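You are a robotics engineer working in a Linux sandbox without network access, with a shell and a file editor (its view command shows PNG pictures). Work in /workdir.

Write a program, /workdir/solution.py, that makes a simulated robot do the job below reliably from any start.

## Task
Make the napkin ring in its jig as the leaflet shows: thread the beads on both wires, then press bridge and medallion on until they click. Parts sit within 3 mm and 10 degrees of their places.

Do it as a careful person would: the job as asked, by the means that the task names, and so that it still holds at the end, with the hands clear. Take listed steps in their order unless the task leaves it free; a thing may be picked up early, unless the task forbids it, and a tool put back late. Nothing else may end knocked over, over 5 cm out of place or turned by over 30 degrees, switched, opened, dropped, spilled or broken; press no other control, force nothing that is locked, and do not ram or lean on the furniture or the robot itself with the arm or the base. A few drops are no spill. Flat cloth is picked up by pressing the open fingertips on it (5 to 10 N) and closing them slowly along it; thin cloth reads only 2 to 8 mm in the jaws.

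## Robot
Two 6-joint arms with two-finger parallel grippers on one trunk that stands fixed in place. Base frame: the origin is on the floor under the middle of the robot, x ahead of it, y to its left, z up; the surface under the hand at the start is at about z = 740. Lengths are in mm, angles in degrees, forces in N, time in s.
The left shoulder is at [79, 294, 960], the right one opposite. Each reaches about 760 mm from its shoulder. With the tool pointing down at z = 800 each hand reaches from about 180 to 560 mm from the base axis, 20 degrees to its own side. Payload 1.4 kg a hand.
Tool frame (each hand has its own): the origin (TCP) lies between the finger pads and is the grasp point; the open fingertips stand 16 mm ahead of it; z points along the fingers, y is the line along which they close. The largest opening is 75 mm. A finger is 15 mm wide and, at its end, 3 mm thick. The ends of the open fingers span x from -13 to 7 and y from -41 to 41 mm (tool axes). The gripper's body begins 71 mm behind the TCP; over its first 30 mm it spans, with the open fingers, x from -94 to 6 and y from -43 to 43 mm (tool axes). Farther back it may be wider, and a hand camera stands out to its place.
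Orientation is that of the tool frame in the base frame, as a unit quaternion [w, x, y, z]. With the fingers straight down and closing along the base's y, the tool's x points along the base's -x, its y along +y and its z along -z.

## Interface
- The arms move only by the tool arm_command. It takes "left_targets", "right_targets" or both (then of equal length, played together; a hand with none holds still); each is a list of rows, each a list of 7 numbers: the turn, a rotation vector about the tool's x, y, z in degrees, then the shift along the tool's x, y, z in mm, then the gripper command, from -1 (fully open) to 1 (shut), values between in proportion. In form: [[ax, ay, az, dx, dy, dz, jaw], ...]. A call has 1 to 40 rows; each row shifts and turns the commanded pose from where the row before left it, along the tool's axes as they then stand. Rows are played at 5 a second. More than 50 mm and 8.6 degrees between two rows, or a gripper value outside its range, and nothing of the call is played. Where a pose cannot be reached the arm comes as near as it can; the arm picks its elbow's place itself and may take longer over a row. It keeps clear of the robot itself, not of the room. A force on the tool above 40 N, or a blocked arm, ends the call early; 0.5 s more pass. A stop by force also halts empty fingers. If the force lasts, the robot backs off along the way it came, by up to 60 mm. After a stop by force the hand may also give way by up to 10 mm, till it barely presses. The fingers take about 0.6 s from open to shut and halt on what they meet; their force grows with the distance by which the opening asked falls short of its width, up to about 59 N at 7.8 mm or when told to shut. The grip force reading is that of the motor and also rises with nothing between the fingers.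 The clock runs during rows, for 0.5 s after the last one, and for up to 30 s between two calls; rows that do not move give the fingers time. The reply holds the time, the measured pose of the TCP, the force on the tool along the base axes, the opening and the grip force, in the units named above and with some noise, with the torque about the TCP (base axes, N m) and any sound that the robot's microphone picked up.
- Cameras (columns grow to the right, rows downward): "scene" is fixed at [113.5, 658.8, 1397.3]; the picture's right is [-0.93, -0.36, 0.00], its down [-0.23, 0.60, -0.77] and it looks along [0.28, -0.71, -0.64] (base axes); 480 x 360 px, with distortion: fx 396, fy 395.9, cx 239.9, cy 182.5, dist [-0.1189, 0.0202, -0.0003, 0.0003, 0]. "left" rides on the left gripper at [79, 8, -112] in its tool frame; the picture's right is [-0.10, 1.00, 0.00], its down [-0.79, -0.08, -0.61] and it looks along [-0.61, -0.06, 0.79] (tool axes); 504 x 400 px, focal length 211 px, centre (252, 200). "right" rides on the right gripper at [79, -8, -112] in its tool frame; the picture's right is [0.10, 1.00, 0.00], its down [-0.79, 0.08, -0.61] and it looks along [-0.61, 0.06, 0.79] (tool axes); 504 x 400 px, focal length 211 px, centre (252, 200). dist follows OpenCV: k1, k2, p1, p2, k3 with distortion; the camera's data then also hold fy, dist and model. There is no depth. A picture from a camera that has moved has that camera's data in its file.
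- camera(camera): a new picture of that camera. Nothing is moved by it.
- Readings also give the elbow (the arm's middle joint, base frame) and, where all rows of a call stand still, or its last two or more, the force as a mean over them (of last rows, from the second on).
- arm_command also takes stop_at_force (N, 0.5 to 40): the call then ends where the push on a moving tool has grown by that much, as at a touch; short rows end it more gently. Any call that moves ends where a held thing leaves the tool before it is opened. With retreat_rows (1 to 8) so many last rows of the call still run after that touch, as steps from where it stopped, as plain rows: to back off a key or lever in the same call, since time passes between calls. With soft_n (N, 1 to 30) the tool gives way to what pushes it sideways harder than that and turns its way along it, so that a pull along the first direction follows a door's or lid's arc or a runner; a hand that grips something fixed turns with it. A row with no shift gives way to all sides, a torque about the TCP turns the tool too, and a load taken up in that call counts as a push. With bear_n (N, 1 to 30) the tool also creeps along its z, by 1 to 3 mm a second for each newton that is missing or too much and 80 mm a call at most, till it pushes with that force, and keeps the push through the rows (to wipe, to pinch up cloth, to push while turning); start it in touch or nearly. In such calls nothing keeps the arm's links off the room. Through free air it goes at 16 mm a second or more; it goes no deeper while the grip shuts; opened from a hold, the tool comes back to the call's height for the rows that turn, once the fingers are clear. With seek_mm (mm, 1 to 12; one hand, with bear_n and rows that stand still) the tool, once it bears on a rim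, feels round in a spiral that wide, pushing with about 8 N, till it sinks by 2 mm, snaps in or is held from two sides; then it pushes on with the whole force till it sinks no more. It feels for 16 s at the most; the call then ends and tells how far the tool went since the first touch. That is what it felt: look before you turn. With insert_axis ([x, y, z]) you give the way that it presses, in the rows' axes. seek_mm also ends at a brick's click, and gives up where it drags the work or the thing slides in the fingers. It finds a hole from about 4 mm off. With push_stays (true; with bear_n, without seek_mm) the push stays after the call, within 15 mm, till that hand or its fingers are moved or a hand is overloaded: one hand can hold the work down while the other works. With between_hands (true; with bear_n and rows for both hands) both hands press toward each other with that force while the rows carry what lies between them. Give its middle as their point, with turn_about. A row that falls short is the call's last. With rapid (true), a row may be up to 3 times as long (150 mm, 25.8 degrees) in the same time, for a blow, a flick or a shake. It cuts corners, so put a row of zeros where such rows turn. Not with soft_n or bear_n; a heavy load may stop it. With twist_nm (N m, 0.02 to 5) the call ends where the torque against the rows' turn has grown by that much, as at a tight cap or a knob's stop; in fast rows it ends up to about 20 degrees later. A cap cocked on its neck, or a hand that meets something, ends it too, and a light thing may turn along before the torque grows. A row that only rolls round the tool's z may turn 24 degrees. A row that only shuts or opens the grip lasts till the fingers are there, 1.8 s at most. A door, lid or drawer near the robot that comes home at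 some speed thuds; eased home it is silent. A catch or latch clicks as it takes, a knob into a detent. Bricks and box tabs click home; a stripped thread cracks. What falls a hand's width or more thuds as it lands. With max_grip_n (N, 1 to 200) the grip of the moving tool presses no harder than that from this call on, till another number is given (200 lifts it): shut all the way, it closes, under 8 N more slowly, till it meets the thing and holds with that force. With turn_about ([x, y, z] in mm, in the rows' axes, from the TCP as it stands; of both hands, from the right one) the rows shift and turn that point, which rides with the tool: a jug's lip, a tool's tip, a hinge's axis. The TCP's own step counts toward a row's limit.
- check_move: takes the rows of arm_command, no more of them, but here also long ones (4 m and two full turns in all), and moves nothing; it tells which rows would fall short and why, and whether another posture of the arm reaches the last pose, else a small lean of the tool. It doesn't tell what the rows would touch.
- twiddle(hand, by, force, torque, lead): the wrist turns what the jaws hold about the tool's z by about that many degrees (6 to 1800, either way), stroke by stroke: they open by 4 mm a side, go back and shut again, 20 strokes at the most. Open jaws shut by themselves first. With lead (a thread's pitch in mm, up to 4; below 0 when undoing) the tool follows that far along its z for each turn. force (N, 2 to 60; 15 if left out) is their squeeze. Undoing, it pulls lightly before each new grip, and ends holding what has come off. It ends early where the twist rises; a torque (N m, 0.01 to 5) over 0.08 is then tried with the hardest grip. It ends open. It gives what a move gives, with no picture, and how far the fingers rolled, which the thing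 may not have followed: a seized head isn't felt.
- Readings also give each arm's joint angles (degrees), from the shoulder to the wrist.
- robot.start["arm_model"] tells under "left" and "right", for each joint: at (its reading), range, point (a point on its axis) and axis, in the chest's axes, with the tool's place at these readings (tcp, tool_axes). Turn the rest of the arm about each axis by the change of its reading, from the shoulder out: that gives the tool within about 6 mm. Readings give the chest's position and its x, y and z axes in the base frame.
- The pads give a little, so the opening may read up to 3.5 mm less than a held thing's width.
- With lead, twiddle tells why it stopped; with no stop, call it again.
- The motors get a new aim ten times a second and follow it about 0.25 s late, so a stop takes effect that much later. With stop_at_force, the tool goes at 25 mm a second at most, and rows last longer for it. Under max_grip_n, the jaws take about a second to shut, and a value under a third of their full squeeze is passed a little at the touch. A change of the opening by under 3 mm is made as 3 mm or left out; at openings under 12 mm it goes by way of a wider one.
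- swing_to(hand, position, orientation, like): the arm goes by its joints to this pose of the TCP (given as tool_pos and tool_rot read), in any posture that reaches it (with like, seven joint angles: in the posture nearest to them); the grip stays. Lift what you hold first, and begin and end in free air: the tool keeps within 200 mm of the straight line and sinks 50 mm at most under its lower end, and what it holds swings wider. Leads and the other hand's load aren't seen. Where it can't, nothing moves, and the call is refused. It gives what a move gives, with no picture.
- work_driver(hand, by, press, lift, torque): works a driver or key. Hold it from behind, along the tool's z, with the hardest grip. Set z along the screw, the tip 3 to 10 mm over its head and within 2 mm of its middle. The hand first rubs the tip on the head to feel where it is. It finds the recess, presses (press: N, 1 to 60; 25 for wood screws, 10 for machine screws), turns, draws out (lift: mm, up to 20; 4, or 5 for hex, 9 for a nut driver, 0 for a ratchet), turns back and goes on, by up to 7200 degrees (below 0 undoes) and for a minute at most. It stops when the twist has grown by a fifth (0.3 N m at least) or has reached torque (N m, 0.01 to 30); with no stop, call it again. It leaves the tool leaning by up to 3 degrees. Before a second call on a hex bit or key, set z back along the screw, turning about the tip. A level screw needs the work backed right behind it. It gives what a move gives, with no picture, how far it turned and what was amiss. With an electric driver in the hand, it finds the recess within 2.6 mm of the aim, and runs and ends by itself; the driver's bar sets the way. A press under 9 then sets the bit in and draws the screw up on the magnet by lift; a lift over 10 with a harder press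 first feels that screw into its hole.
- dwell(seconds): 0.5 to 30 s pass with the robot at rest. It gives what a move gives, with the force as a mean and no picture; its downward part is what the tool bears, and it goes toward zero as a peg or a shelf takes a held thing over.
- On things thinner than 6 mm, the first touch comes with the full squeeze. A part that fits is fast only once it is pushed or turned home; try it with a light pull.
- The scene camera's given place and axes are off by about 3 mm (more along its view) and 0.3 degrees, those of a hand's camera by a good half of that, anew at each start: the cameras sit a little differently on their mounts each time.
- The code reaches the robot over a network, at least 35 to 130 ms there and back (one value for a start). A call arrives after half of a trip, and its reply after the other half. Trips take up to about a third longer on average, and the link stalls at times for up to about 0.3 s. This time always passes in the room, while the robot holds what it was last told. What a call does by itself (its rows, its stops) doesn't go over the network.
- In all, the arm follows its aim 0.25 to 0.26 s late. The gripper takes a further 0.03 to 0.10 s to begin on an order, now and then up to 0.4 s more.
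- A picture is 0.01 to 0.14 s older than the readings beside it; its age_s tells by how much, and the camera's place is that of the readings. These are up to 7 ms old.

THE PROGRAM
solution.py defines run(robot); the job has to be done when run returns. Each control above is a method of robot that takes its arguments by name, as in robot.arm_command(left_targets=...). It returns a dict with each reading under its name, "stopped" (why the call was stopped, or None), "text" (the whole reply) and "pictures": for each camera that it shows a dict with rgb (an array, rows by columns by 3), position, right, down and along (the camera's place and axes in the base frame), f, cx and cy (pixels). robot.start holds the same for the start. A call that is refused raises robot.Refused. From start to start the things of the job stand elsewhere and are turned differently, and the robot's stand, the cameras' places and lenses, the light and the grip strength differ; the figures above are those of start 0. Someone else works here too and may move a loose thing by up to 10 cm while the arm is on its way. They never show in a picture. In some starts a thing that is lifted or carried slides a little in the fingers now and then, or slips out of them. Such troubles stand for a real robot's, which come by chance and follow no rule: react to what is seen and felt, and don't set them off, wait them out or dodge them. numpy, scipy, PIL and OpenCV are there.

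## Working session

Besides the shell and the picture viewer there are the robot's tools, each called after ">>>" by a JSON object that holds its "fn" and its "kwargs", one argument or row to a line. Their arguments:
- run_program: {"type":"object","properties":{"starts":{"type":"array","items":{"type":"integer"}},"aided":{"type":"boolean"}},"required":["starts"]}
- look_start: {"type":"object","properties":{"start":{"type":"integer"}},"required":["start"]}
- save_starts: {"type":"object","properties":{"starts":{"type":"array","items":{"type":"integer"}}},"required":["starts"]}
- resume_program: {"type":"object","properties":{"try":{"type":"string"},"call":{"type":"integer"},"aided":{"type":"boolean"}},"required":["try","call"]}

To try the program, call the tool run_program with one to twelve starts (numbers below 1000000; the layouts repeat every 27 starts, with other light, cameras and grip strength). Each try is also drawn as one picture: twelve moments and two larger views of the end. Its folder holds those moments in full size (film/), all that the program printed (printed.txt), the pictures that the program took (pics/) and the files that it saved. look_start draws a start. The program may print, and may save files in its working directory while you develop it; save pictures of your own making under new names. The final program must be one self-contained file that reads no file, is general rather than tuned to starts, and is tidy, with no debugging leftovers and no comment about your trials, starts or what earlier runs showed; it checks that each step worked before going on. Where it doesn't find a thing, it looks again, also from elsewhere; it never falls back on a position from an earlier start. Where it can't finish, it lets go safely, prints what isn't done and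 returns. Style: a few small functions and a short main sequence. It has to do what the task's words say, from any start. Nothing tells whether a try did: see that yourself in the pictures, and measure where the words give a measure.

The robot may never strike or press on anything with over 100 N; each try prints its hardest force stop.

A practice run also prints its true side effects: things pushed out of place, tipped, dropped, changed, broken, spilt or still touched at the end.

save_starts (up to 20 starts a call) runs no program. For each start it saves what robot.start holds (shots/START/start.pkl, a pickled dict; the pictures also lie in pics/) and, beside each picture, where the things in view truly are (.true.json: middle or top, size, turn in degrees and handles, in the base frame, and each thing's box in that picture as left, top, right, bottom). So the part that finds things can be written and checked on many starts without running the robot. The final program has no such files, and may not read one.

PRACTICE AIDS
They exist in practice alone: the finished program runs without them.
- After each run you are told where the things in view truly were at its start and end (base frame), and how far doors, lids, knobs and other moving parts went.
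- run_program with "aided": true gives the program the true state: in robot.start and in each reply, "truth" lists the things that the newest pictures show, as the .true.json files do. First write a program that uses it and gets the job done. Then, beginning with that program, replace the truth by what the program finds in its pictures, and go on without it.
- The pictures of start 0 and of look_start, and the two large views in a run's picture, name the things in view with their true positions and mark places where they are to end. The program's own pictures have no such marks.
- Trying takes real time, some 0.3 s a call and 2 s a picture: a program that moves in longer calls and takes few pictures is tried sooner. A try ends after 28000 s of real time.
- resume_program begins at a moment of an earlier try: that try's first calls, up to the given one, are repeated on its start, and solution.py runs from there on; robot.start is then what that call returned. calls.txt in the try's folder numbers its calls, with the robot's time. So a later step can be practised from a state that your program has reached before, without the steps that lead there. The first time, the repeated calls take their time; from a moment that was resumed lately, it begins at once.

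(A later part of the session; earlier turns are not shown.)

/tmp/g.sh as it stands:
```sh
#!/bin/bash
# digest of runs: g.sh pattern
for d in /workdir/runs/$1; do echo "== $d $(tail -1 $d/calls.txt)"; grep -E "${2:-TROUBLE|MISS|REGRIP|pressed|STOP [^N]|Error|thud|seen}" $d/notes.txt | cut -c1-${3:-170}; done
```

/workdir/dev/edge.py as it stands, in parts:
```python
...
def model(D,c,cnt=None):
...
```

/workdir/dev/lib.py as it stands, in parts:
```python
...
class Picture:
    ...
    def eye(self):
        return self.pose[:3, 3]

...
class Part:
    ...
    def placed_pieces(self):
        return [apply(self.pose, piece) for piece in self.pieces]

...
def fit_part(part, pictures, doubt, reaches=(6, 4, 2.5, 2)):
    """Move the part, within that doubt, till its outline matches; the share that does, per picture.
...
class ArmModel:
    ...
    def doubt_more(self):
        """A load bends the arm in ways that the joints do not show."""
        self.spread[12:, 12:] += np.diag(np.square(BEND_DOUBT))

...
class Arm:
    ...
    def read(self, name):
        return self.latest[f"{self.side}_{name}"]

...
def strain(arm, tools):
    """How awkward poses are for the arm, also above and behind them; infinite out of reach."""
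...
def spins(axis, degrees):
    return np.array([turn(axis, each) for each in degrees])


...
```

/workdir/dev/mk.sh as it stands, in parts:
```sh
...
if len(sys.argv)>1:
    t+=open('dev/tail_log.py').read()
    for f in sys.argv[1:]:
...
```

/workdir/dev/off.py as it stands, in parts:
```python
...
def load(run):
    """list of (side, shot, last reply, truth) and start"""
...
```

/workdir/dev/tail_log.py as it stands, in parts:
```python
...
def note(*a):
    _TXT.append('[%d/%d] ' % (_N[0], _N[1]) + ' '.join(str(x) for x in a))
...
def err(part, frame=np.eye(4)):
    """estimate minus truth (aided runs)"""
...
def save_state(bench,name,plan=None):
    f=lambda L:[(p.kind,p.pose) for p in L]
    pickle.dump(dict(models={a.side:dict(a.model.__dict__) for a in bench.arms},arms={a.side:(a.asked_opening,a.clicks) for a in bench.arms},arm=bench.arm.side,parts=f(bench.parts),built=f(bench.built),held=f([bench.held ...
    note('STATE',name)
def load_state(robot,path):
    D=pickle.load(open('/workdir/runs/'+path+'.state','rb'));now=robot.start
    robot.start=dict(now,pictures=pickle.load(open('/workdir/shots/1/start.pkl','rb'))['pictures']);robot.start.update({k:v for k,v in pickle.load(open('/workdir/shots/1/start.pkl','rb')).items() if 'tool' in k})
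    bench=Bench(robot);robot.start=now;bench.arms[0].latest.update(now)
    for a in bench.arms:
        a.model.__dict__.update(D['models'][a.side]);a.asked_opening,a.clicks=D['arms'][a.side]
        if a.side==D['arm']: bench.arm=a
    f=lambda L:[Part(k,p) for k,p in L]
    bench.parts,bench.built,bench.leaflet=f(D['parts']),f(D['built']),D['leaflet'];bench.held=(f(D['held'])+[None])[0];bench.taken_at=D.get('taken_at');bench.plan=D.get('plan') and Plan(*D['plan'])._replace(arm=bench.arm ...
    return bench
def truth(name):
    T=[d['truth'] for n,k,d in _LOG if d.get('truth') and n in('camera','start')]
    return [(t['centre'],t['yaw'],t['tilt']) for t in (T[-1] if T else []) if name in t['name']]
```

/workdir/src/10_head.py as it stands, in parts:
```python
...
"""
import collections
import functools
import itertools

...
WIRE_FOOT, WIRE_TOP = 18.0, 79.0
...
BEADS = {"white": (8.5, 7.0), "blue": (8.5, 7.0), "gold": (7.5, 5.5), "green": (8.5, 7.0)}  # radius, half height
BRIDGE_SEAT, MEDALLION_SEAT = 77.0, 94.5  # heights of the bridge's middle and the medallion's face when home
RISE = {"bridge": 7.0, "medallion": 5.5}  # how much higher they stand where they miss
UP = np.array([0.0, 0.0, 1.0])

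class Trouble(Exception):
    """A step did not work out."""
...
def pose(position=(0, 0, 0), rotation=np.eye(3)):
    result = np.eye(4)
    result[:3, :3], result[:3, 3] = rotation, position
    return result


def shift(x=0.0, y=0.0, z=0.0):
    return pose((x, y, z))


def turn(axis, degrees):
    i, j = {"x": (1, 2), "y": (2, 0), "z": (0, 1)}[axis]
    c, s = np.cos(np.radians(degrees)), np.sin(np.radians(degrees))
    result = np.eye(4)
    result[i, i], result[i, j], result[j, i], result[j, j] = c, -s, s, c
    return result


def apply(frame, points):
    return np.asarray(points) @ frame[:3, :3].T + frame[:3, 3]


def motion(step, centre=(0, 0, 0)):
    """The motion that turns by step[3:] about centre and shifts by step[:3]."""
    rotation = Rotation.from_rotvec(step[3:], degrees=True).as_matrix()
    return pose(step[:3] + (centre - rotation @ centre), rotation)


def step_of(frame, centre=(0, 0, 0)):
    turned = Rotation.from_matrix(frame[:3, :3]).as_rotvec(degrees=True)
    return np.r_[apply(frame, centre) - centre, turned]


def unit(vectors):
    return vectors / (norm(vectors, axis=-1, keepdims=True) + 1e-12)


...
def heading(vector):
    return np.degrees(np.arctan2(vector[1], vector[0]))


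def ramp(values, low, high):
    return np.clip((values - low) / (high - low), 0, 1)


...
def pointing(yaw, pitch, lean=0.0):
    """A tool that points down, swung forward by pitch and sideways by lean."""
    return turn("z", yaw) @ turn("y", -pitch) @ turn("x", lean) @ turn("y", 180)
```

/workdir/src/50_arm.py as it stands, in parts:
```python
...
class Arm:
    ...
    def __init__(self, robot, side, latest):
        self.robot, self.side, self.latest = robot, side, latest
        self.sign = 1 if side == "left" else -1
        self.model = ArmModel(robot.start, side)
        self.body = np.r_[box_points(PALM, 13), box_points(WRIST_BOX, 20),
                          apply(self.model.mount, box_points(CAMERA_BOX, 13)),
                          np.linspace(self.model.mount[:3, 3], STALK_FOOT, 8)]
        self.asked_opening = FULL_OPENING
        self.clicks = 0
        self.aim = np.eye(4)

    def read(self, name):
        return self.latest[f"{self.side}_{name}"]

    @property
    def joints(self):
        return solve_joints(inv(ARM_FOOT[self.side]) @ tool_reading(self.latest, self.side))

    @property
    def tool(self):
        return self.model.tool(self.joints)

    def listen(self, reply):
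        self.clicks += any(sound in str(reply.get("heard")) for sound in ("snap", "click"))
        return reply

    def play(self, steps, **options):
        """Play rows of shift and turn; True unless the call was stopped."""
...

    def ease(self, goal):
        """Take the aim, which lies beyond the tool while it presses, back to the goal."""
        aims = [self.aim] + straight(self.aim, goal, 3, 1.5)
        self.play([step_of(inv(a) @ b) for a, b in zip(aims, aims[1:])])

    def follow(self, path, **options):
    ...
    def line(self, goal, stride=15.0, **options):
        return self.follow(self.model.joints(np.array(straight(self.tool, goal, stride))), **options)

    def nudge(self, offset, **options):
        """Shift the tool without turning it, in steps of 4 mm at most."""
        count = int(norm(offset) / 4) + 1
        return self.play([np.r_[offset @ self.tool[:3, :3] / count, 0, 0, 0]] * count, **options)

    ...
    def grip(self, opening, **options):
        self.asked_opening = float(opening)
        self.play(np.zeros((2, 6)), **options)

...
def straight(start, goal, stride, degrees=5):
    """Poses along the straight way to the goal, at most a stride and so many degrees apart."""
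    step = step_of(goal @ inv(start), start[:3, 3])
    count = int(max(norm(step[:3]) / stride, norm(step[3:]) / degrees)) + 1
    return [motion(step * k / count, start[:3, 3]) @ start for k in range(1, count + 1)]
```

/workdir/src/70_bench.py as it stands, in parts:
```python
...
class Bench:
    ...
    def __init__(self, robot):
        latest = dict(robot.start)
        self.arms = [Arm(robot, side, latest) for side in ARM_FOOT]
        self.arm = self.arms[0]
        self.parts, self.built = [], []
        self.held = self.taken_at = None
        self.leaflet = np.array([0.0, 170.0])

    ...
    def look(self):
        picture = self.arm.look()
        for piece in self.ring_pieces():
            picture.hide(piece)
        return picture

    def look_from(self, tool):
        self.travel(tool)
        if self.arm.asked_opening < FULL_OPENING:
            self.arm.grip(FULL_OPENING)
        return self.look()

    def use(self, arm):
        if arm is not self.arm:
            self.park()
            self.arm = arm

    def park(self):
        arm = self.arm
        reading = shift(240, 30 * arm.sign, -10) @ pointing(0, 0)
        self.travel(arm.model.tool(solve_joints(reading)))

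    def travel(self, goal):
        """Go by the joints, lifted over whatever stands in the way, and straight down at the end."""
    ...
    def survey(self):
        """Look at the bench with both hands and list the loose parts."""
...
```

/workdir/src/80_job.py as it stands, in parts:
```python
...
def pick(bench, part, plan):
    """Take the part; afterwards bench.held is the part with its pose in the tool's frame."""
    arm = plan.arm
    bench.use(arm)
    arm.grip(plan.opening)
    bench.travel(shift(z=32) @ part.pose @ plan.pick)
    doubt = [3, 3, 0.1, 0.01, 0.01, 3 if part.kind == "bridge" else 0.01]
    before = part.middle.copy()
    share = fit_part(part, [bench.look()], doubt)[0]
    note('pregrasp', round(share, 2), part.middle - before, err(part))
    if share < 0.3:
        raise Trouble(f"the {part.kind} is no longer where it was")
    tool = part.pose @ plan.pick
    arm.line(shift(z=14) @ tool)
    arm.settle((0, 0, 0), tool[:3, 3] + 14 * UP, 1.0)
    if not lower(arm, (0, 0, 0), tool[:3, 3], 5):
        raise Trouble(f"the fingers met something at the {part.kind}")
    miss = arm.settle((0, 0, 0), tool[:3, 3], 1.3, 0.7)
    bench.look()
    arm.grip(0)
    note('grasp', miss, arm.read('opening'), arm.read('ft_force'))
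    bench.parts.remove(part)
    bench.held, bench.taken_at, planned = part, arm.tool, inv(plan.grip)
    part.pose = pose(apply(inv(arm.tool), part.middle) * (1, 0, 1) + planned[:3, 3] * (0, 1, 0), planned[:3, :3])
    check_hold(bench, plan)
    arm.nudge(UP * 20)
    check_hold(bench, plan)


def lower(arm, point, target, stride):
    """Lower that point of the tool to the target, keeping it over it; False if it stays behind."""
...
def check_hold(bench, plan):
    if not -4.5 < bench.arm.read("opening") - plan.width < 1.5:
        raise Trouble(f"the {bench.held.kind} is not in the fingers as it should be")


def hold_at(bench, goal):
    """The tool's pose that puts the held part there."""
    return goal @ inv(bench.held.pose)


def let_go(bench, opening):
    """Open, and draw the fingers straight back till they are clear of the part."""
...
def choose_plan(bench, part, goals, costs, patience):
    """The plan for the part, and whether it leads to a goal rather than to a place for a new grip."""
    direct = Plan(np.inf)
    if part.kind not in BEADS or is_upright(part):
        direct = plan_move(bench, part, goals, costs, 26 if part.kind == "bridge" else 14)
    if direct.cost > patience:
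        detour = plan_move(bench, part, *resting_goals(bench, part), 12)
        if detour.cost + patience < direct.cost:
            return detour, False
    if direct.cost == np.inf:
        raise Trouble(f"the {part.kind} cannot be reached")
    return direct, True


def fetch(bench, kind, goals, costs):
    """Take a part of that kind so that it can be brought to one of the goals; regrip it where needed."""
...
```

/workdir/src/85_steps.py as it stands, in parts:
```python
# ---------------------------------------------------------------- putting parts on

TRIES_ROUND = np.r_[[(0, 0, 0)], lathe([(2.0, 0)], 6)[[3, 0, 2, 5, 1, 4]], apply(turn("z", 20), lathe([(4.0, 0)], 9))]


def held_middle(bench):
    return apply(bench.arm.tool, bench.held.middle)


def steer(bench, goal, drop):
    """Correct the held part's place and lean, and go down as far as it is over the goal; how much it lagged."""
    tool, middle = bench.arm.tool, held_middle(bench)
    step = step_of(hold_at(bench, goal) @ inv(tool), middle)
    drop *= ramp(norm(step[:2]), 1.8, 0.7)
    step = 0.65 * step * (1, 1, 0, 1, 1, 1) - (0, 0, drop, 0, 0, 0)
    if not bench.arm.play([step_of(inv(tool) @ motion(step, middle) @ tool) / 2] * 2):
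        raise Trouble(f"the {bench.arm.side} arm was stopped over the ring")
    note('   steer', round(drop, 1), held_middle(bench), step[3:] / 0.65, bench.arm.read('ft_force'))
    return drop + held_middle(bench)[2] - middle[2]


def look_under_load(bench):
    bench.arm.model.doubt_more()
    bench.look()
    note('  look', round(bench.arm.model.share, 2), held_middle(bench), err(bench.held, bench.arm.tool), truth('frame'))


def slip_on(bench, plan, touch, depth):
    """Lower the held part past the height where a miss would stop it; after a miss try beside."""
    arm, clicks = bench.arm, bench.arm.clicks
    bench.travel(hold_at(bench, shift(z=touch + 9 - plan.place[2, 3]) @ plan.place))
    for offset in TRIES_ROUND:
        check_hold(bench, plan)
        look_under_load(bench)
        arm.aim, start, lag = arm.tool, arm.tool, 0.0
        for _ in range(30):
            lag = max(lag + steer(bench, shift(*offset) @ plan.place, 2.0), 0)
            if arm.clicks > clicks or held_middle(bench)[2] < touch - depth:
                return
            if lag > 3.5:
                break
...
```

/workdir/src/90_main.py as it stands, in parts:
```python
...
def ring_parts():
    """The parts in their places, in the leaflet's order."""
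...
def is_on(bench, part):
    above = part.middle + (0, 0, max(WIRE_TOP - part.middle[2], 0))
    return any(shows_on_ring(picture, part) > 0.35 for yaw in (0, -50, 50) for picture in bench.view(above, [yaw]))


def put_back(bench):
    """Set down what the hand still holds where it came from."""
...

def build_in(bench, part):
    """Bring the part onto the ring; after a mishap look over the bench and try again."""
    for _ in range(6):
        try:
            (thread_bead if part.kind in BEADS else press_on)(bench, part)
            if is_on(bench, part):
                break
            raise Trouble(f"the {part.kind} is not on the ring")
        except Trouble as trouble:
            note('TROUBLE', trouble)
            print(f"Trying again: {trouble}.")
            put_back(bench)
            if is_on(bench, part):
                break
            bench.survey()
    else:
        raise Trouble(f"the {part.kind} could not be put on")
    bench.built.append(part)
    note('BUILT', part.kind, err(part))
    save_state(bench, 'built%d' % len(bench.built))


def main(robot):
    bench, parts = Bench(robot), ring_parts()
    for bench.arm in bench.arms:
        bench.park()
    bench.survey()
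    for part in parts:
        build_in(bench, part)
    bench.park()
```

>>> {"fn": "run_program", "kwargs": {
  "starts": [4,9],
  "aided": true
}}

```text
start 4: the program ran to its end; ended at 599 s after 488 calls; force stops 0; side effects: none; picture: runs/019_start4/film.png
truly, at the start (base frame, mm): white bead middle [613.0, 201.0, 747.0], turned 23.0 degrees; white bead middle [570.0, 43.0, 747.0], turned -123.0 degrees; blue bead middle [564.0, 286.0, 757.0], turned 71.0 degrees; blue bead middle [520.0, 63.0, 747.0], turned -72.0 degrees; white bead middle [563.0, 236.0, 757.0], turned -174.0 degrees; white bead middle [472.0, -55.0, 757.0], turned -33.0 degrees; gold bead middle [487.0, 230.0, 755.0], turned -3.0 degrees; gold bead middle [584.0, 133.0, 745.0], turned 54.0 degrees; brass bridge middle [348.0, 187.0, 746.0], turned 101.0 degrees; jar medallion middle [343.0, 95.0, 746.0], turned -91.0 degrees; green bead middle [427.0, 226.0, 757.0], turned 180.0 degrees; brass ring frame middle [475.0, 100.0, 785.0], turned -90.0 degrees; green bead middle [523.0, 274.0, 757.0], turned 180.0 degrees; small roof middle [570.0, 453.0, 762.0], turned -95.0 degrees; drip pan middle [548.0, -265.0, 758.0], turned 180.0 degrees
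truly, at the end (base frame, mm): white bead middle [475.0, 70.0, 765.0], turned 0.0 degrees; white bead middle [475.0, 130.0, 765.0], turned -126.0 degrees; blue bead middle [475.0, 130.0, 779.0], turned 107.0 degrees; blue bead middle [475.0, 70.0, 779.0], turned -104.0 degrees; white bead middle [475.0, 130.0, 793.0], turned -164.0 degrees; white bead middle [475.0, 70.0, 793.0], turned -28.0 degrees; gold bead middle [475.0, 130.0, 805.0], turned -37.0 degrees; gold bead middle [475.0, 70.0, 805.0], turned 34.0 degrees; brass bridge middle [475.0, 100.0, 820.0], turned 90.0 degrees; jar medallion middle [476.0, 99.0, 830.0], turned -90.0 degrees; green bead middle [523.0, 274.0, 757.0], turned 180.0 degrees; drip pan middle [548.0, -350.0, 758.0], turned 180.0 degrees; drip pan middle [548.0, -265.0, 758.0], turned 180.0 degrees; drip pan middle [548.0, -435.0, 758.0], turned 180.0 degrees; brass ring frame middle [475.0, 100.0, 785.0], turned -90.0 degrees; small roof middle [570.0, 453.0, 762.0], turned -95.0 degrees
Trying again: the bridge did not click.

start 9: the program ran to its end; ended at 662 s after 493 calls; force stops 0; side effects: none; picture: runs/019_start9/film.png
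truly, at the start (base frame, mm): white bead middle [383.0, -27.0, 747.0], turned 105.0 degrees; white bead middle [416.0, -98.0, 747.0], turned -124.0 degrees; blue bead middle [362.0, -68.0, 747.0], turned 119.0 degrees; blue bead middle [552.0, 86.0, 757.0], turned 144.0 degrees; white bead middle [585.0, -80.0, 747.0], turned 147.0 degrees; white bead middle [290.0, 113.0, 747.0], turned 154.0 degrees; gold bead middle [545.0, -54.0, 745.0], turned -89.0 degrees; brass bridge middle [561.0, 6.0, 746.0], turned -125.0 degrees; jar medallion middle [315.0, -136.0, 746.0], turned -110.0 degrees; brass ring frame middle [475.0, -50.0, 785.0], turned -90.0 degrees; green bead middle [427.0, 76.0, 757.0], turned 180.0 degrees; large roof middle [590.0, 475.0, 767.0], turned -86.0 degrees; small roof middle [570.0, 303.0, 762.0], turned -95.0 degrees; green bead middle [523.0, 124.0, 757.0], turned 180.0 degrees; drip pan middle [548.0, -415.0, 758.0], turned 180.0 degrees
truly, at the end (base frame, mm): white bead middle [475.0, -20.0, 765.0], turned 124.0 degrees; white bead middle [475.0, -20.0, 793.0], turned -116.0 degrees; blue bead middle [475.0, -20.0, 779.0], turned 109.0 degrees; blue bead middle [475.0, -80.0, 779.0], turned 124.0 degrees; white bead middle [476.0, -80.0, 765.0], turned 157.0 degrees; white bead middle [475.0, -80.0, 793.0], turned 124.0 degrees; gold bead middle [476.0, -80.0, 805.0], turned -109.0 degrees; gold bead middle [475.0, -20.0, 805.0], turned -100.0 degrees; brass bridge middle [475.0, -50.0, 820.0], turned 90.0 degrees; jar medallion middle [475.0, -50.0, 828.0], turned -90.0 degrees; drip pan middle [548.0, -415.0, 758.0], turned 180.0 degrees; small roof middle [570.0, 303.0, 762.0], turned -95.0 degrees; green bead middle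 [427.0, 76.0, 757.0], turned 180.0 degrees; drip pan middle [548.0, -500.0, 758.0], turned 180.0 degrees; green bead middle [523.0, 124.0, 757.0], turned 180.0 degrees; large roof middle [590.0, 475.0, 767.0], turned -86.0 degrees
```

```bash
/tmp/g.sh '019*'
```

```text
== /workdir/runs/019_start4 488 598.6 s arm_command
[172/216] MISS [0. 0. 0.]
[180/226] MISS [-2.  0.  0.]
[189/237] MISS [2. 0. 0.]
[193/243] MISS [-1.    1.73  0.  ]
[204/256] MISS [ 1.   -1.73  0.  ]
[214/268] MISS [1.   1.73 0.  ]
[348/432] pressed 0 43 [0.6, 2.5, 27.0]
[353/438] TROUBLE the bridge did not click
[355/441]    seen 0.7307692307692307 [ 0.75 -0.28 76.29] ERR [ 0.7 -0.3 -1.7] tilt 0 yaw 90 [([475.0, 100.0, 785.0], -90.0, 0)]
[384/478] pressed 1 8 [-1.0, -0.5, 14.7]
[391/487]    seen 0.9545454545454546 [ 0.23 -1.03 95.36] ERR [-0.8  0.  -0.6] tilt 0 yaw -90 [([475.0, 100.0, 785.0], -90.0, 0)]
== /workdir/runs/019_start9 493 662.3 s arm_command
[218/268] MISS [0. 0. 0.]
[275/345] REGRIP 1.2 right w15.5 pad[ 1.   3.2 12. ] pick z[ 0.29  0.44 -0.85] y[-0.84  0.54 -0.01] q[ 28  68  53  31 -14 -25] | put [-110.  -10.    7.] z[ 0.35  0.35 -0.
[343/435] pressed 1 14 [2.2, 1.4, 9.4]
[350/444]    seen 0.8113207547169812 [ 0.25 -0.11 75.57] ERR [ 0.2 -0.2 -1.4] tilt 0 yaw 90 [([475.0, -50.0, 785.0], -90.0, 0)]
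[381/483] pressed 1 8 [-3.6, -2.2, 13.2]
[388/492]    seen 1.0 [-1.58  0.21 94.39] ERR [-1.4  0.   0.4] tilt 0 yaw -90 [([475.0, -50.0, 785.0], -90.0, 0)]
```

```bash
cd /workdir; f=runs/019_start4/notes.txt; grep -v steer $f | awk -F'[/[]' '$2>=140 && $2<=232' | cut -c1-200; echo; grep -v steer $f | awk -F'[/[]' '$2>=280' | cut -c1-230
```

```text
[146/183] opened [-0.15  0.21 -0.14]
[147/184] backed [  0.08   0.52 -18.57]
[149/187]    colours {'white': 1.0, 'blue': 0.0, 'gold': 0.0, 'green': 0.0}
[149/187] BUILT white ERR [0. 0. 0.] tilt 0 yaw -162
[149/187] STATE built5
[152/192] inspected white [  -3.17 -155.35   16.62] [0. 0. 1.] ERR [-0.2 -0.3 -0.4] tilt 0 yaw -33
[152/192] plan 0.8 right w17.0 pad[ 2.5  0.  12. ] pick z[ 0.49  0.41 -0.77] y[-0.64  0.77 -0.  ] q[ 30  37 115 -14  -6  -5] | put [  0. -30.  86.] z[ 0.41  0.49 -0.77] y[-0.77  0.64  0.  ] q[41 42 87
[154/195] pregrasp 1.0 [-0.63 -0.37 -0.  ] ERR [-0.8 -0.7 -0.4] tilt 0 yaw -33
[159/201] grasp [-0.47  0.27  0.61] 14.4 [-2.0, -0.8, 1.0]
[161/204]   look 0.85 [ -0.83 -31.2   96.4 ] ERR [-1.8 -1.2  0.4] tilt 2 yaw -20 [([475.0, 100.0, 785.0], -90.0, 0)]
[172/216]   look 0.82 [  1.65 -30.83  86.29] ERR [-1.3 -1.8  0.3] tilt 2 yaw -20 [([475.0, 100.0, 785.0], -90.0, 0)]
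[172/216] MISS [0. 0. 0.]
[173/218]   look 0.82 [  1.01 -31.76  91.55] ERR [-1.  -1.8  0.6] tilt 2 yaw -20 [([475.0, 100.0, 785.0], -90.0, 0)]
[180/226]   look 0.81 [ -0.14 -30.02  85.58] ERR [-1.1 -1.  -0.4] tilt 2 yaw -19 [([475.0, 100.0, 785.0], -90.0, 0)]
[180/226] MISS [-2.  0.  0.]
[181/228]   look 0.84 [  0.42 -30.53  94.76] ERR [-1.6 -1.5 -0.2] tilt 2 yaw -20 [([475.0, 100.0, 785.0], -90.0, 0)]
[189/237]   look 0.82 [  3.13 -30.4   86.14] ERR [-1.9 -1.4  0.1] tilt 2 yaw -20 [([475.0, 100.0, 785.0], -90.0, 0)]
[189/237] MISS [2. 0. 0.]
[190/239]   look 0.84 [  1.84 -32.89  94.85] ERR [-1.2 -1.9 -0.2] tilt 2 yaw -20 [([475.0, 100.0, 785.0], -90.0, 0)]
[193/243]   look 0.86 [ -0.17 -28.17  97.6 ] ERR [-1.2 -1.2 -0.4] tilt 2 yaw -19 [([475.0, 100.0, 785.0], -90.0, 0)]
[193/243] MISS [-1.    1.73  0.  ]
[194/245]   look 0.84 [  0.77 -30.92  97.03] ERR [-1.2 -1.9  0. ] tilt 2 yaw -19 [([475.0, 100.0, 785.0], -90.0, 0)]
[204/256]   look 0.82 [  3.13 -31.29  86.14] ERR [-1.9 -1.3  0.1] tilt 2 yaw -19 [([475.0, 100.0, 785.0], -90.0, 0)]
[204/256] MISS [ 1.   -1.73  0.  ]
[205/258]   look 0.83 [  1.03 -32.23  94.05] ERR [-1.  -1.2  0. ] tilt 2 yaw -19 [([475.0, 100.0, 785.0], -90.0, 0)]
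[214/268]   look 0.81 [  1.78 -27.1   86.22] ERR [-1.2 -1.1  0.2] tilt 2 yaw -19 [([475.0, 100.0, 785.0], -90.0, 0)]
[214/268] MISS [1.   1.73 0.  ]
[215/270]   look 0.83 [  0.5  -30.54  94.3 ] ERR [-1.5 -1.5  0.3] tilt 2 yaw -19 [([475.0, 100.0, 785.0], -90.0, 0)]
[227/282] opened [-0.8   0.53  0.36]
[228/283] backed [ -0.03  -0.24 -18.81]
[230/286]    colours {'white': 1.0, 'blue': 0.0, 'gold': 0.0, 'green': 0.0}
[230/286] BUILT white ERR [0. 0. 0.] tilt 0 yaw -21
[230/286] STATE built6

[282/349] opened [0.15 0.07 0.74]
[283/350] backed [ -0.56  -0.24 -19.02]
[285/353]    colours {'white': 0.0, 'blue': 0.0, 'gold': 0.9599999785423279, 'green': 0.0}
[285/353] BUILT gold ERR [0.  1.  0.5] tilt 0 yaw 42
[285/353] STATE built8
[287/357] inspected bridge [-130.7    87.63    6.39] [ 0.98  0.19 -0.01] ERR [-0.8  1.2  0.4] tilt 90 yaw 101
[287/357] plan 5.1 left w15.5 pad[ 1.  -3.2 13.1] pick z[-0.12 -0.04 -0.99] y[ 0.97  0.19 -0.13] q[-25  35 113  35   6  53] | put [ 0.  0. 77.] z[ 0.98 -0.   -0.19] y[ 0.19 -0.    0.98] q[-47  51 133 -80 -45  77]
[289/360] pregrasp 0.83 [ 0.57 -1.06  0.  ] ERR [-0.2  0.1  0.4] tilt 90 yaw 101
[294/366] grasp [-0.01  0.51 -0.24] 15.0 [-1.6, 1.0, 2.8]
[295/367] STATE bridge_held
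[296/369]   look 0.76 [-2.13 -0.92 90.68] ERR [ 0.1 -0.9 -1.3] tilt 12 yaw 91 [([475.0, 100.0, 785.0], -90.0, 0)]
[305/379]   look 0.8 [ 1.24 -0.79 80.98] ERR [ 0.4 -0.8 -1. ] tilt 10 yaw 91 [([475.0, 100.0, 785.0], -90.0, 0)]
[309/384]   look 0.82 [ 0.78 -0.38 80.93] ERR [-0.1 -0.3 -1.1] tilt 11 yaw 91 [([475.0, 100.0, 785.0], -90.0, 0)]
[313/389]   look 0.79 [ 0.54 -0.34 80.39] ERR [-0.3 -0.3 -1.6] tilt 11 yaw 91 [([475.0, 100.0, 785.0], -90.0, 0)]
[317/394]   look 0.8 [ 0.79 -0.32 78.28] ERR [-0.  -0.3 -1.7] tilt 11 yaw 91 [([475.0, 100.0, 785.0], -89.0, 0)]
[321/399]   look 0.8 [ 0.72 -0.11 76.55] ERR [-0.1 -0.1 -1.5] tilt 11 yaw 90 [([475.0, 100.0, 785.0], -90.0, 0)]
[325/404]   look 0.71 [ 1.74 -0.04 76.21] ERR [-0.1 -0.  -1.8] tilt 10 yaw 91 [([476.0, 100.0, 784.0], -90.0, 1)]
[329/409]   look 0.8 [ 1.34  0.01 76.3 ] ERR [-0.5  0.  -1.7] tilt 10 yaw 90 [([475.0, 100.0, 784.0], -90.0, 1)]
[333/414]   look 0.81 [ 0.14 -0.02 76.26] ERR [ 0.3  0.  -1.7] tilt 9 yaw 90 [([475.0, 100.0, 784.0], -90.0, 0)]
[337/419]   look 0.82 [ 0.9  -0.09 75.35] ERR [ 0.1 -0.1 -1.7] tilt 9 yaw 90 [([475.0, 100.0, 784.0], -90.0, 0)]
[341/424]   look 0.79 [ 0.51 -0.3  75.33] ERR [ 0.7 -0.3 -1.7] tilt 9 yaw 90 [([475.0, 100.0, 784.0], -90.0, 0)]
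[345/429]   look 0.81 [ 0.61 -0.17 75.32] ERR [-0.2 -0.2 -1.7] tilt 9 yaw 90 [([475.0, 100.0, 784.0], -90.0, 0)]
[348/432] pressed 0 43 [0.6, 2.5, 27.0]
[349/434]   look 0.07 [ 6.24 -0.33 91.56] ERR [ 3.3 -0.2  9.6] tilt 8 yaw 91 [([476.0, 100.0, 785.0], -90.0, 2)]
[352/437] opened [ 0.95 -1.5  -0.86]
[353/438] backed [  0.53  -2.74 -19.49]
[353/438] TROUBLE the bridge did not click
[355/441]    seen 0.7307692307692307 [ 0.75 -0.28 76.29] ERR [ 0.7 -0.3 -1.7] tilt 0 yaw 90 [([475.0, 100.0, 785.0], -90.0, 0)]
[355/441] BUILT bridge ERR [ 0.  0. -1.] tilt 0 yaw 90
[355/441] STATE built9
[357/445] inspected medallion [-132.16   -5.03   11.96] [-0.  0.  1.] ERR [-0.2 -0.  -0. ] tilt 0 yaw -91
[357/445] plan 0.3 left w56.0 pad[-1.6 -0.   6.6] pick z[ 0.22 -0.13 -0.97] y[0.51 0.86 0.  ] q[-36  29 122  12  -1  -7] | put [ 0.  0. 94.] z[ 0.22 -0.13 -0.97] y[0.5  0.87 0.  ] q[-26  40  81  42   2   3]
[359/448] pregrasp 0.85 [ 0.05 -0.3  -0.01] ERR [-0.1 -0.3 -0. ] tilt 0 yaw -91
[364/454] grasp [-0.09 -0.24 -0.07] 54.7 [-1.0, 0.4, 3.2]
[365/455] STATE medallion_held
[366/457]   look 0.79 [ -0.25  -0.14 111.54] ERR [ 0.7 -0.1 -0.5] tilt 0 yaw -90 [([475.0, 100.0, 785.0], -90.0, 0)]
[376/468]   look 0.8 [ 0.72 -0.77 96.2 ] ERR [ 0.7  0.2 -0.8] tilt 0 yaw -90 [([475.0, 100.0, 785.0], -90.0, 0)]
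[380/473]   look 0.81 [ 1.17 -0.91 95.72] ERR [ 0.2  0.1 -0.3] tilt 0 yaw -90 [([475.0, 100.0, 784.0], -90.0, 0)]
[384/477] arm_command STOP None ['heard: snap']
[384/478]   look 0.82 [ 0.73 -0.81 94.86] ERR [ 0.8  0.2 -0.1] tilt 0 yaw -90 [([475.0, 100.0, 784.0], -90.0, 0)]
[384/478] pressed 1 8 [-1.0, -0.5, 14.7]
[385/480]   look 0.82 [ 1.16 -0.86 95.11] ERR [ 0.2  0.1 -0.9] tilt 0 yaw -90 [([475.0, 100.0, 785.0], -90.0, 0)]
[388/483] opened [-0.34 -0.07 -0.22]
[389/484] backed [  2.56  -0.1  -17.23]
[391/487]    seen 0.9545454545454546 [ 0.23 -1.03 95.36] ERR [-0.8  0.  -0.6] tilt 0 yaw -90 [([475.0, 100.0, 785.0], -90.0, 0)]
[391/487] BUILT medallion ERR [-1.   1.  -1.5] tilt 0 yaw -90
[391/487] STATE built10
```

```bash
cd /workdir; cat > dev/beadstats.py <<'E'
import sys,re,glob
for d in sorted(sum([glob.glob('/workdir/runs/'+a) for a in sys.argv[1:]],[])):
    L=open(d+'/notes.txt').read().split('\n');row='';first=False
    for l in L:
        e=re.search(r'ERR (\[.*?\]) tilt (\d+)',l)
        if ' inspected ' in l: row=d.split('start')[1]+' '+l.split()[2]+' insp'+(e[1] if e else '')
        elif ' plan ' in l or 'REGRIP' in l: row+=' '+l.split()[3][0]+' pad'+re.search(r'pad(\[.*?\])',l)[1]+' z'+re.search(r'pick z(\[.*?\])',l)[1]
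        elif 'pregrasp' in l: row+=' pre'+(e[1] if e else '')
        elif ' grasp ' in l: row+=' op'+re.search(r'\] ([\d.]+) \[',l[8:])[1];first=True
        elif ' look ' in l and first: row+=' over'+(e[1]+'t'+e[2] if e else '');first=False
        elif 'MISS' in l: row+=' M'
        elif 'BUILT' in l: print(re.sub(r'\s+',' ',row).replace('[ ','[').replace(' ]',']'))
E
python dev/beadstats.py '019*'; grep steer runs/019_start4/notes.txt | awk -F'[/[]' '$2>=174 && $2<=180' | cut -c1-60;  grep steer runs/019_start9/notes.txt | awk -F'[/[]' '$2>=208 && $2<=228' | cut -c1-60; grep -E "look" runs/019_start9/notes.txt | awk -F'[/[]' '$2>=205 && $2<=228' | cut -c1-130
```

```text
4 white insp[0.6 -0.3 -0.5] l pad[2.5 0. 12.] z[0.54 -0.2 -0.82] pre[-0.5 -0.1 -0.5] op15.0 over[-0.7 0.4 -0.3]t0
4 white insp[0.4 0. -0.4] l pad[2.5 0. 12.] z[0.63 -0.11 -0.77] pre[-0.6 0.3 -0.4] op15.0 over[-0.6 -0.1 -0.1]t0
4 blue insp[0.4 0.9 -0.2] l pad[1. 0. 11.2] z[0.13 -0.22 -0.97] pre[0.5 1. -0.2] op16.0 over[-0.9 0.1 0.1]t1
4 blue insp[-0.6 -0.2 0.] l pad[2.5 0. 11.2] z[0.26 0. -0.97] pre[-1.4 -0.1 0.] op15.0 over[-0.1 0.6 0.4]t1
4 white insp[-0.5 0.2 -0.3] l pad[2.5 0. 12.] z[0.56 -0.32 -0.77] pre[-1.5 0.8 -0.3] op15.2 over[-0.7 0.8 0.5]t1
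4 white insp[-0.2 -0.3 -0.4] r pad[2.5 0. 12.] z[0.49 0.41 -0.77] pre[-0.8 -0.7 -0.4] op14.4 over[-1.8 -1.2 0.4]t2 M M M M M M
4 gold insp[0.2 0.5 0.1] l pad[2.5 0. 12.] z[0.17 0.03 -0.98] pre[-0.1 0.4 0.1] op13.3 over[-0.1 -0.1 0.2]t0
4 gold insp[-0. 0.5 0.4] l pad[2.5 0. 12.7] z[0.54 -0.2 -0.82] pre[-0.2 0.3 0.4] op13.1 over[-0.3 0.2 0.2]t0
4 bridge insp[-0.8 1.2 0.4] l pad[1. -3.2 13.1] z[-0.12 -0.04 -0.99] pre[-0.2 0.1 0.4] op15.0 over[0.1 -0.9 -1.3]t12
4 medallion insp[-0.2 -0. -0.] l pad[-1.6 -0. 6.6] z[0.22 -0.13 -0.97] pre[-0.1 -0.3 -0.] op54.7 over[0.7 -0.1 -0.5]t0
9 white insp[-0.1 0.3 -0.4] l pad[2.5 0. 12.] z[0.37 -0.44 -0.82] pre[0. 0.4 -0.4] op14.3 over[1.7 -1.2 -0.2]t1
9 white insp[0.4 0.1 -0.6] r pad[2.5 0. 12.] z[0.54 0.2 -0.82] pre[0. 0.9 -0.6] op15.3 over[0.1 -0.1 -0.1]t1
9 blue insp[-0.1 -0.4 -0.3] r pad[1. 0. 11.2] z[0.2 0.17 -0.97] pre[-0.1 -0.5 -0.3] op15.1 over[-0.4 0.1 -0.2]t0
9 blue insp[0.2 -0.2 -0.1] l pad[1. 0. 12.] z[0.5 -0.29 -0.82] pre[-0.5 0.3 -0.1] op15.3 over[-0.5 0.3 0.3]t0
9 white insp[-0.2 -0.3 -0.3] r pad[1. 0. 12.] z[0.43 0.25 -0.87] pre[-0.4 -0.6 -0.3] op14.6 over[-0.8 -0.4 0.]t0
9 white insp[-0.9 0.5 -0.1] r pad[1. 0. 11.2] z[0.17 0.3 -0.94] pre[-1. -0.2 -0.1] op15.3 over[0.5 -0.1 -0.7]t0
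9 gold insp[-0.2 0.1 0.5] l pad[2.5 0. 12.7] z[0.4 -0.14 -0.91] pre[-1.1 0.7 0.5] op13.0 over[-0.7 1. -0.2]t0 M
9 gold insp[-0.1 0.5 0.2] r pad[2.5 0. 12.7] z[0.22 0.26 -0.94] pre[-0.7 -0.3 0.2] op13.3 over[0.1 -0.3 0.2]t0
9 bridge insp[0.1 -1.2 1.] l pad[-3.5 -3.2 10.2] z[0.04 0.04 -1.] pre[0.1 -1. 1.] op14.8 over[-2. 0.2 -0.9]t5
9 medallion insp[-0.6 -0.3 0.3] r pad[-1.9 0. 6.7] z[0.32 0.11 -0.94] pre[-0.3 -0.2 0.3] op54.3 over[-0.7 -0.3 0.6]t1
[174/219]    steer 0.0 [ -1.28 -30.55  90.74] [ 0.05 -0.01  
[175/220]    steer 1.6 [ -2.8  -31.1   88.95] [ 0.1  -0.09  
[176/221]    steer 0.8 [ -1.55 -30.36  89.53] [ 0.18 -0.18  
[177/222]    steer 2.0 [ -1.44 -29.44  88.52] [0.1  0.02 0.1
[178/223]    steer 1.8 [ -1.84 -29.87  86.23] [-0.02  0.01  
[179/224]    steer 2.0 [ -1.4  -29.7   84.92] [-0.02  0.01  
[180/225]    steer 2.0 [ -0.69 -29.94  84.03] [0.   0.14 0.2
[210/259]    steer 1.0 [-0.33 30.72 92.1 ] [-0.13  0.11  0.0
[211/260]    steer 1.8 [ 0.27 29.96 90.18] [-0.23  0.14  0.0
[212/261]    steer 2.0 [-0.18 29.58 87.36] [-0.26  0.15  0.1
[213/262]    steer 2.0 [ 0.12 28.98 85.36] [ 0.   -0.08 -0.2
[214/263]    steer 1.4 [ 0.65 29.4  85.17] [ 0.05 -0.07  0.1
[215/264]    steer 1.7 [ 1.21 29.07 84.41] [-0.02  0.07  0.0
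[216/265]    steer 0.5 [ 0.96 28.75 84.53] [ 0.21  0.35 -0.0
[217/266]    steer 0.4 [ 1.08 29.26 84.1 ] [ 0.29  0.59 -0.0
[218/267]    steer 0.9 [ 1.54 28.52 84.13] [ 0.28  0.21 -0.0
[220/271]    steer 0.0 [-0.65 30.9  91.  ] [ 0.1  -0.27 -0.0
[221/272]    steer 0.3 [-2.17 30.51 90.48] [-0.26  0.08 -0.1
[222/273]    steer 2.0 [-2.29 29.35 89.97] [-0.32 -0.01 -0.0
[223/274]    steer 2.0 [-2.69 29.79 87.48] [-0.03 -0.11  0.1
[224/275]    steer 2.0 [-3.34 30.61 84.42] [-0.03 -0.11  0.1
[225/276]    steer 0.6 [-1.2  29.81 84.72] [0.05 0.13 0.12] 
[226/277]    steer 1.8 [-1.07 30.05 83.59] [ 0.14  0.33 -0. 
[227/278]    steer 1.6 [-1.36 30.   82.18] [ 0.03 -0.01 -0.0
[228/279]    steer 2.0 [-2.36 29.82 80.48] [-0.07  0.02 -0.0
[209/258]   look 0.86 [-0.74 30.99 92.81] ERR [-0.7  1.  -0.2] tilt 0 yaw -97 [([475.0, -50.0, 785.0], -90.0, 0)]
[218/268]   look 0.87 [ 2.57 29.28 84.77] ERR [-1.4  1.3 -0.2] tilt 0 yaw -98 [([476.0, -50.0, 785.0], -90.0, 1)]
[219/270]   look 0.87 [-0.32 30.73 90.39] ERR [-1.3  0.7  0.4] tilt 1 yaw -98 [([475.0, -50.0, 785.0], -90.0, 0)]
```

```bash
cd /workdir && python - <<'E'
p='src/80_job.py';s=open(p).read()
s=s.replace('''    doubt = [3, 3, 0.1, 0.01, 0.01, 3 if part.kind == "bridge" else 0.01]
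    before = part.middle.copy()
    share = fit_part(part, [bench.look()], doubt)[0]
''','''    picture = bench.look()
    ray = unit(part.middle - picture.eye)  # one picture tells little along this
    doubt = block_diag(inv(np.diag([0.1, 0.1, 1.5]) + 4 * np.outer(ray, ray)), 1e-4, 1e-4, 9 if part.kind == "bridge" else 1e-4)
    before = part.middle.copy()
    share = fit_part(part, [picture], doubt)[0]
''')
s=s.replace("    arm.grip(0)\n","    arm.grip(0, max_grip_n=200 if part.kind == \"medallion\" else LIGHT_GRIP)\n")
open(p,'w').write(s)
p='src/10_head.py';s=open(p).read()
s=s.replace('UP = np.array','LIGHT_GRIP = 22\nUP = np.array')
open(p,'w').write(s)
p='src/50_arm.py';s=open(p).read()
s=s.replace('''        self.clicks += any(sound in str(reply.get("heard")) for sound in ("snap", "click"))''','''        self.latest["clicks"] += sum(str(reply.get("heard")).count(sound) for sound in ("snap", "click"))''')
s=s.replace("        self.clicks = 0\n","")
s=s.replace('''    @property
    def joints(self):''','''    @property
    def clicks(self):
        return self.latest["clicks"]

    @property
    def joints(self):''')
s=s.replace('''    def ease(self, goal):
        """Take the aim, which lies beyond the tool while it presses, back to the goal."""
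        aims = [self.aim] + straight(self.aim, goal, 3, 1.5)
        self.play([step_of(inv(a) @ b) for a, b in zip(aims, aims[1:])])
''','''    def steer(self, point, goal, drop):
        """Correct the tool's lean and its point's place, going down if that is over the goal; how much it lagged."""
        tool, spot = self.tool, apply(self.tool, point)
        step = step_of(goal @ inv(tool), spot)
        drop *= ramp(norm(step[:2]), 1.8, 0.7)
        step = 0.65 * step * (1, 1, 0, 1, 1, 1) - (0, 0, drop, 0, 0, 0)
        if not self.play([step_of(inv(tool) @ motion(step, spot) @ tool) / 2] * 2):
            raise Trouble(f"the {self.side} arm was stopped over the ring")
        note('   steer', round(drop, 1), apply(self.tool, point), step[3:] / 0.65, self.read('ft_force'))
        return drop + apply(self.tool, point)[2] - spot[2]

    def before_load(self):
        """Note the state that ease goes back to."""
        self.aim, self.unloaded = self.tool, copy.deepcopy(self.model)

    def ease(self, goal):
        """Take the aim, which lies beyond the tool while it presses, back to the goal."""
        aims = [self.aim] + straight(self.aim, goal, 3, 1.5)
        self.play([step_of(inv(a) @ b) for a, b in zip(aims, aims[1:])])
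        self.model = copy.deepcopy(self.unloaded)
''')
s=s.replace("        self.aim = np.eye(4)\n","        self.aim, self.unloaded = np.eye(4), self.model\n")
open(p,'w').write(s)
p='src/10_head.py';s=open(p).read()
s=s.replace('import collections\n','import collections\nimport copy\n')
open(p,'w').write(s)
p='src/70_bench.py';s=open(p).read()
s=s.replace("latest = dict(robot.start)","latest = dict(robot.start, clicks=0)")
open(p,'w').write(s)
p='dev/tail_log.py';s=open(p).read()
s=s.replace("a.asked_opening,a.clicks=D['arms'][a.side]","a.asked_opening,a.latest['clicks']=D['arms'][a.side]")
s=s.replace("robot.start=dict(now,pictures=pickle.load(open('/workdir/shots/1/start.pkl','rb'))['pictures']);robot.start.update({k:v for k,v in pickle.load(open('/workdir/shots/1/start.pkl','rb')).items() if 'tool' in k})","robot.start=pickle.load(open('/workdir/shots/1/start.pkl','rb'))")
open(p,'w').write(s)

open('src/85_steps.py','w').write('''# ---------------------------------------------------------------- putting parts on

TRIES = [(0, 0), (-1, 0), (1, 0), (-2, 0), (2, 0), (-0.5, 1), (-0.5, -1), (0.5, 1), (0.5, -1), (-3, 0), (3, 0),
         (-1.5, 1), (-1.5, -1), (1.5, 1), (1.5, -1), (0, 2), (0, -2)]  # steps along and across the line of sight
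FINGERTIP = np.array([4.0, 0.0, 16.0])


def look_again(bench):
    """Find the hand anew, as a load or its end has bent the arm."""
    bench.arm.model.doubt_more()
    picture = bench.look()
    note('  look', round(bench.arm.model.share, 2), *([apply(bench.arm.tool, bench.held.middle), err(bench.held, bench.arm.tool)] if bench.held else [apply(bench.arm.tool, FINGERTIP)]), truth('frame'))
    return picture


def slip_on(bench, plan, touch, depth):
    """Lower the held part past the height where a miss would stop it; after a miss try beside."""
    arm, middle, clicks = bench.arm, bench.held.middle, bench.arm.clicks
    above = hold_at(bench, shift(z=touch + 10 - plan.place[2, 3]) @ plan.place)
    bench.travel(above)
    for along, across in TRIES:
        check_hold(bench, plan)
        sight = heading(plan.place[:3, 3] - look_again(bench).eye)
        goal = shift(*apply(turn("z", sight), (1.8 * along, 1.6 * across, 0))) @ above
        arm.before_load()
        lag, start = 0.0, arm.tool
        for _ in range(30):
            lag = max(lag + arm.steer(middle, goal, 2.0), 0)
            height = apply(arm.tool, middle)[2] - touch
            if arm.clicks > clicks or height < -depth:
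                return
            if lag > (3.5 if height < 3 else 8):
                break
        look_again(bench)
        if apply(arm.tool, middle)[2] < touch - 2:
            return
        note('MISS', along, across)
        arm.ease(shift(z=above[2, 3] - start[2, 3]) @ start)
    raise Trouble(f"the {bench.held.kind} did not go on")


def press(bench, point, goal, clicks):
    """Press harder and harder till so many clicks are heard, keeping the ring upright; then ease off."""
    arm = bench.arm
    for count in range(60):
        sunk = apply(goal, point)[2] - apply(arm.tool, point)[2]
        if arm.clicks >= clicks or arm.read("ft_force")[2] > 28 or sunk > 9:
            break
        arm.steer(point, goal, 1.5)
        if count % 3 == 2:
            look_again(bench)
    note('pressed', arm.clicks, 'of', clicks, count, arm.read('ft_force'), sunk)
    arm.ease(goal)
    look_again(bench)
    for _ in range(2):
        arm.steer(point, goal, 0)


def press_home(bench, part):
    """Press a part that sits loose on the ring with the shut fingertips."""
    top = np.concatenate(part.placed_pieces())[:, 2].max()
    ways = list(itertools.product(range(-90, 91, 10), range(0, 35, 5)))
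    tools = np.array([shift(z=top) @ pointing(yaw, pitch) @ shift(*-FINGERTIP) for yaw, pitch in ways])
    costs = np.array([strain(arm, tools) + [pitch / 15 for _, pitch in ways] + (arm is not bench.arm) for arm in bench.arms])
    side, way = np.unravel_index(costs.argmin(), costs.shape)
    note('FINGER', side, ways[way], costs.min())
    bench.use(bench.arms[side])
    bench.look_from(shift(z=40) @ tools[way])
    bench.arm.grip(0, max_grip_n=200)
    bench.arm.line(shift(z=12) @ tools[way])
    look_again(bench)
    bench.arm.before_load()
    press(bench, FINGERTIP, tools[way], CLICKS[part.kind])
    bench.arm.nudge(20 * UP)


def thread_bead(bench, bead):
    half, (_, y, seat) = BEADS[bead.kind][1], bead.middle
    goals = shift(0, y, WIRE_TOP + half) @ spins("z", range(0, 360, 10))
    plan = fetch(bench, bead.kind, goals, np.zeros(len(goals)))
    slip_on(bench, plan, WIRE_TOP + half, 6)
    lower(bench.arm, bench.held.middle, np.array([0, y, seat + 8]), 25)
    let_go(bench, plan.release)


def put_bridge_on(bench, bridge):
    rolls = np.array([0, 4, -4, 8, -8])
    goals = np.concatenate([bridge.pose @ turn("z", yaw) @ spins("x", rolls) for yaw in (0, 180)])
    plan = fetch(bench, "bridge", goals, np.tile((rolls / 6) ** 2, 2))
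    save_state(bench, 'bridge_held', plan)
    slip_on(bench, plan, BRIDGE_SEAT + 7, 5)
    let_go(bench, plan.release)


def put_medallion_on(bench, medallion):
    plan = fetch(bench, "medallion", medallion.pose[None], np.zeros(1))
    save_state(bench, 'medallion_held', plan)
    slip_on(bench, plan, MEDALLION_SEAT + 5.5, 5)
    press(bench, bench.held.middle, hold_at(bench, plan.place), CLICKS["medallion"])
    let_go(bench, plan.release)
''')
p='src/10_head.py';s=open(p).read()
s=s.replace('RISE = {"bridge": 7.0, "medallion": 5.5}  # how much higher they stand where they miss','CLICKS = {"bridge": 1, "medallion": 2}  # how many have been heard once that part is home')
open(p,'w').write(s)
p='src/90_main.py';s=open(p).read()
a=s.index('def build_in');b=s.index('def main')
s=s[:a]+'''def build_in(bench, part):
    """Bring the part onto the ring; after a mishap look over the bench and try again."""
    for _ in range(6):
        try:
            {"bridge": put_bridge_on, "medallion": put_medallion_on}.get(part.kind, thread_bead)(bench, part)
        except Trouble as trouble:
            note('TROUBLE', trouble)
            print(f"Trying again: {trouble}.")
            put_back(bench)
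        if is_on(bench, part):
            break
        note('NOT ON')
        bench.survey()
    else:
        raise Trouble(f"the {part.kind} could not be put on")
    bench.built.append(part)
    save_state(bench, 'built%d' % len(bench.built))
    for _ in range(3):
        if bench.arm.clicks < CLICKS.get(part.kind, 0):
            press_home(bench, part)
    note('BUILT', part.kind, err(part))


'''+s[b:]
open(p,'w').write(s)
E
grep -n "26 if" src/80_job.py; sed -i 's/26 if part.kind == "bridge" else 14/20 if part.kind == "bridge" else 14/' src/80_job.py
cat > dev/x4.py <<'E'
import os
def main(robot):
    spec=open('/workdir/dev/resume.txt').read().strip()
    bench=load_state(robot,spec)
    if bench.arm.clicks==0 and len(bench.built)>=9: press_home(bench,bench.built[8])
    for part in ring_parts()[len(bench.built):]:
        build_in(bench, part)
    bench.park()
E
echo 019_start4/built8 > dev/resume.txt; dev/mk.sh dev/x4.py; python -c "import solution"; grep -n "STATE built8" runs/019_start4/notes.txt; sed -n 350,356p runs/019_start4/calls.txt
```

```text
117:        direct = plan_move(bench, part, goals, costs, 26 if part.kind == "bridge" else 14)
230:[285/353] STATE built8
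350 440.0 s arm_command
351 442.7 s arm_command
352 443.9 s arm_command
353 444.0 s camera
354 447.5 s arm_command
355 447.6 s camera
356 451.8 s arm_command
```

>>> {"fn": "resume_program", "kwargs": {
  "try": "019_start4",
  "call": 353,
  "aided": true
}}

```text
start 4: the program ran to its end; ended at 634 s after 172 calls; force stops 0; side effects: none; picture: runs/020_start4/film.png
truly, at the start (base frame, mm): white bead middle [613.0, 201.0, 747.0], turned 23.0 degrees; white bead middle [570.0, 43.0, 747.0], turned -123.0 degrees; blue bead middle [564.0, 286.0, 757.0], turned 71.0 degrees; blue bead middle [520.0, 63.0, 747.0], turned -72.0 degrees; white bead middle [563.0, 236.0, 757.0], turned -174.0 degrees; white bead middle [472.0, -55.0, 757.0], turned -33.0 degrees; gold bead middle [487.0, 230.0, 755.0], turned -3.0 degrees; gold bead middle [584.0, 133.0, 745.0], turned 54.0 degrees; brass bridge middle [348.0, 187.0, 746.0], turned 101.0 degrees; jar medallion middle [343.0, 95.0, 746.0], turned -91.0 degrees; green bead middle [427.0, 226.0, 757.0], turned 180.0 degrees; brass ring frame middle [475.0, 100.0, 785.0], turned -90.0 degrees; green bead middle [523.0, 274.0, 757.0], turned 180.0 degrees; small roof middle [570.0, 453.0, 762.0], turned -95.0 degrees; drip pan middle [548.0, -265.0, 758.0], turned 180.0 degrees
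truly, at the end (base frame, mm): white bead middle [476.0, 70.0, 765.0], turned 3.0 degrees; white bead middle [476.0, 130.0, 765.0], turned -126.0 degrees; blue bead middle [476.0, 130.0, 779.0], turned 107.0 degrees; blue bead middle [476.0, 70.0, 779.0], turned -101.0 degrees; white bead middle [476.0, 130.0, 793.0], turned -165.0 degrees; white bead middle [476.0, 70.0, 793.0], turned -24.0 degrees; gold bead middle [476.0, 130.0, 805.0], turned -38.0 degrees; gold bead middle [476.0, 70.0, 805.0], turned 36.0 degrees; brass bridge middle [475.0, 100.0, 820.0], turned 90.0 degrees; jar medallion middle [475.0, 100.0, 828.0], turned -88.0 degrees; green bead middle [523.0, 274.0, 757.0], turned 180.0 degrees; drip pan middle [548.0, -350.0, 758.0], turned 180.0 degrees; drip pan middle [548.0, -265.0, 758.0], turned 180.0 degrees; drip pan middle [548.0, -435.0, 758.0], turned 180.0 degrees; brass ring frame middle [475.0, 100.0, 785.0], turned -90.0 degrees; small roof middle [570.0, 453.0, 762.0], turned -95.0 degrees
```

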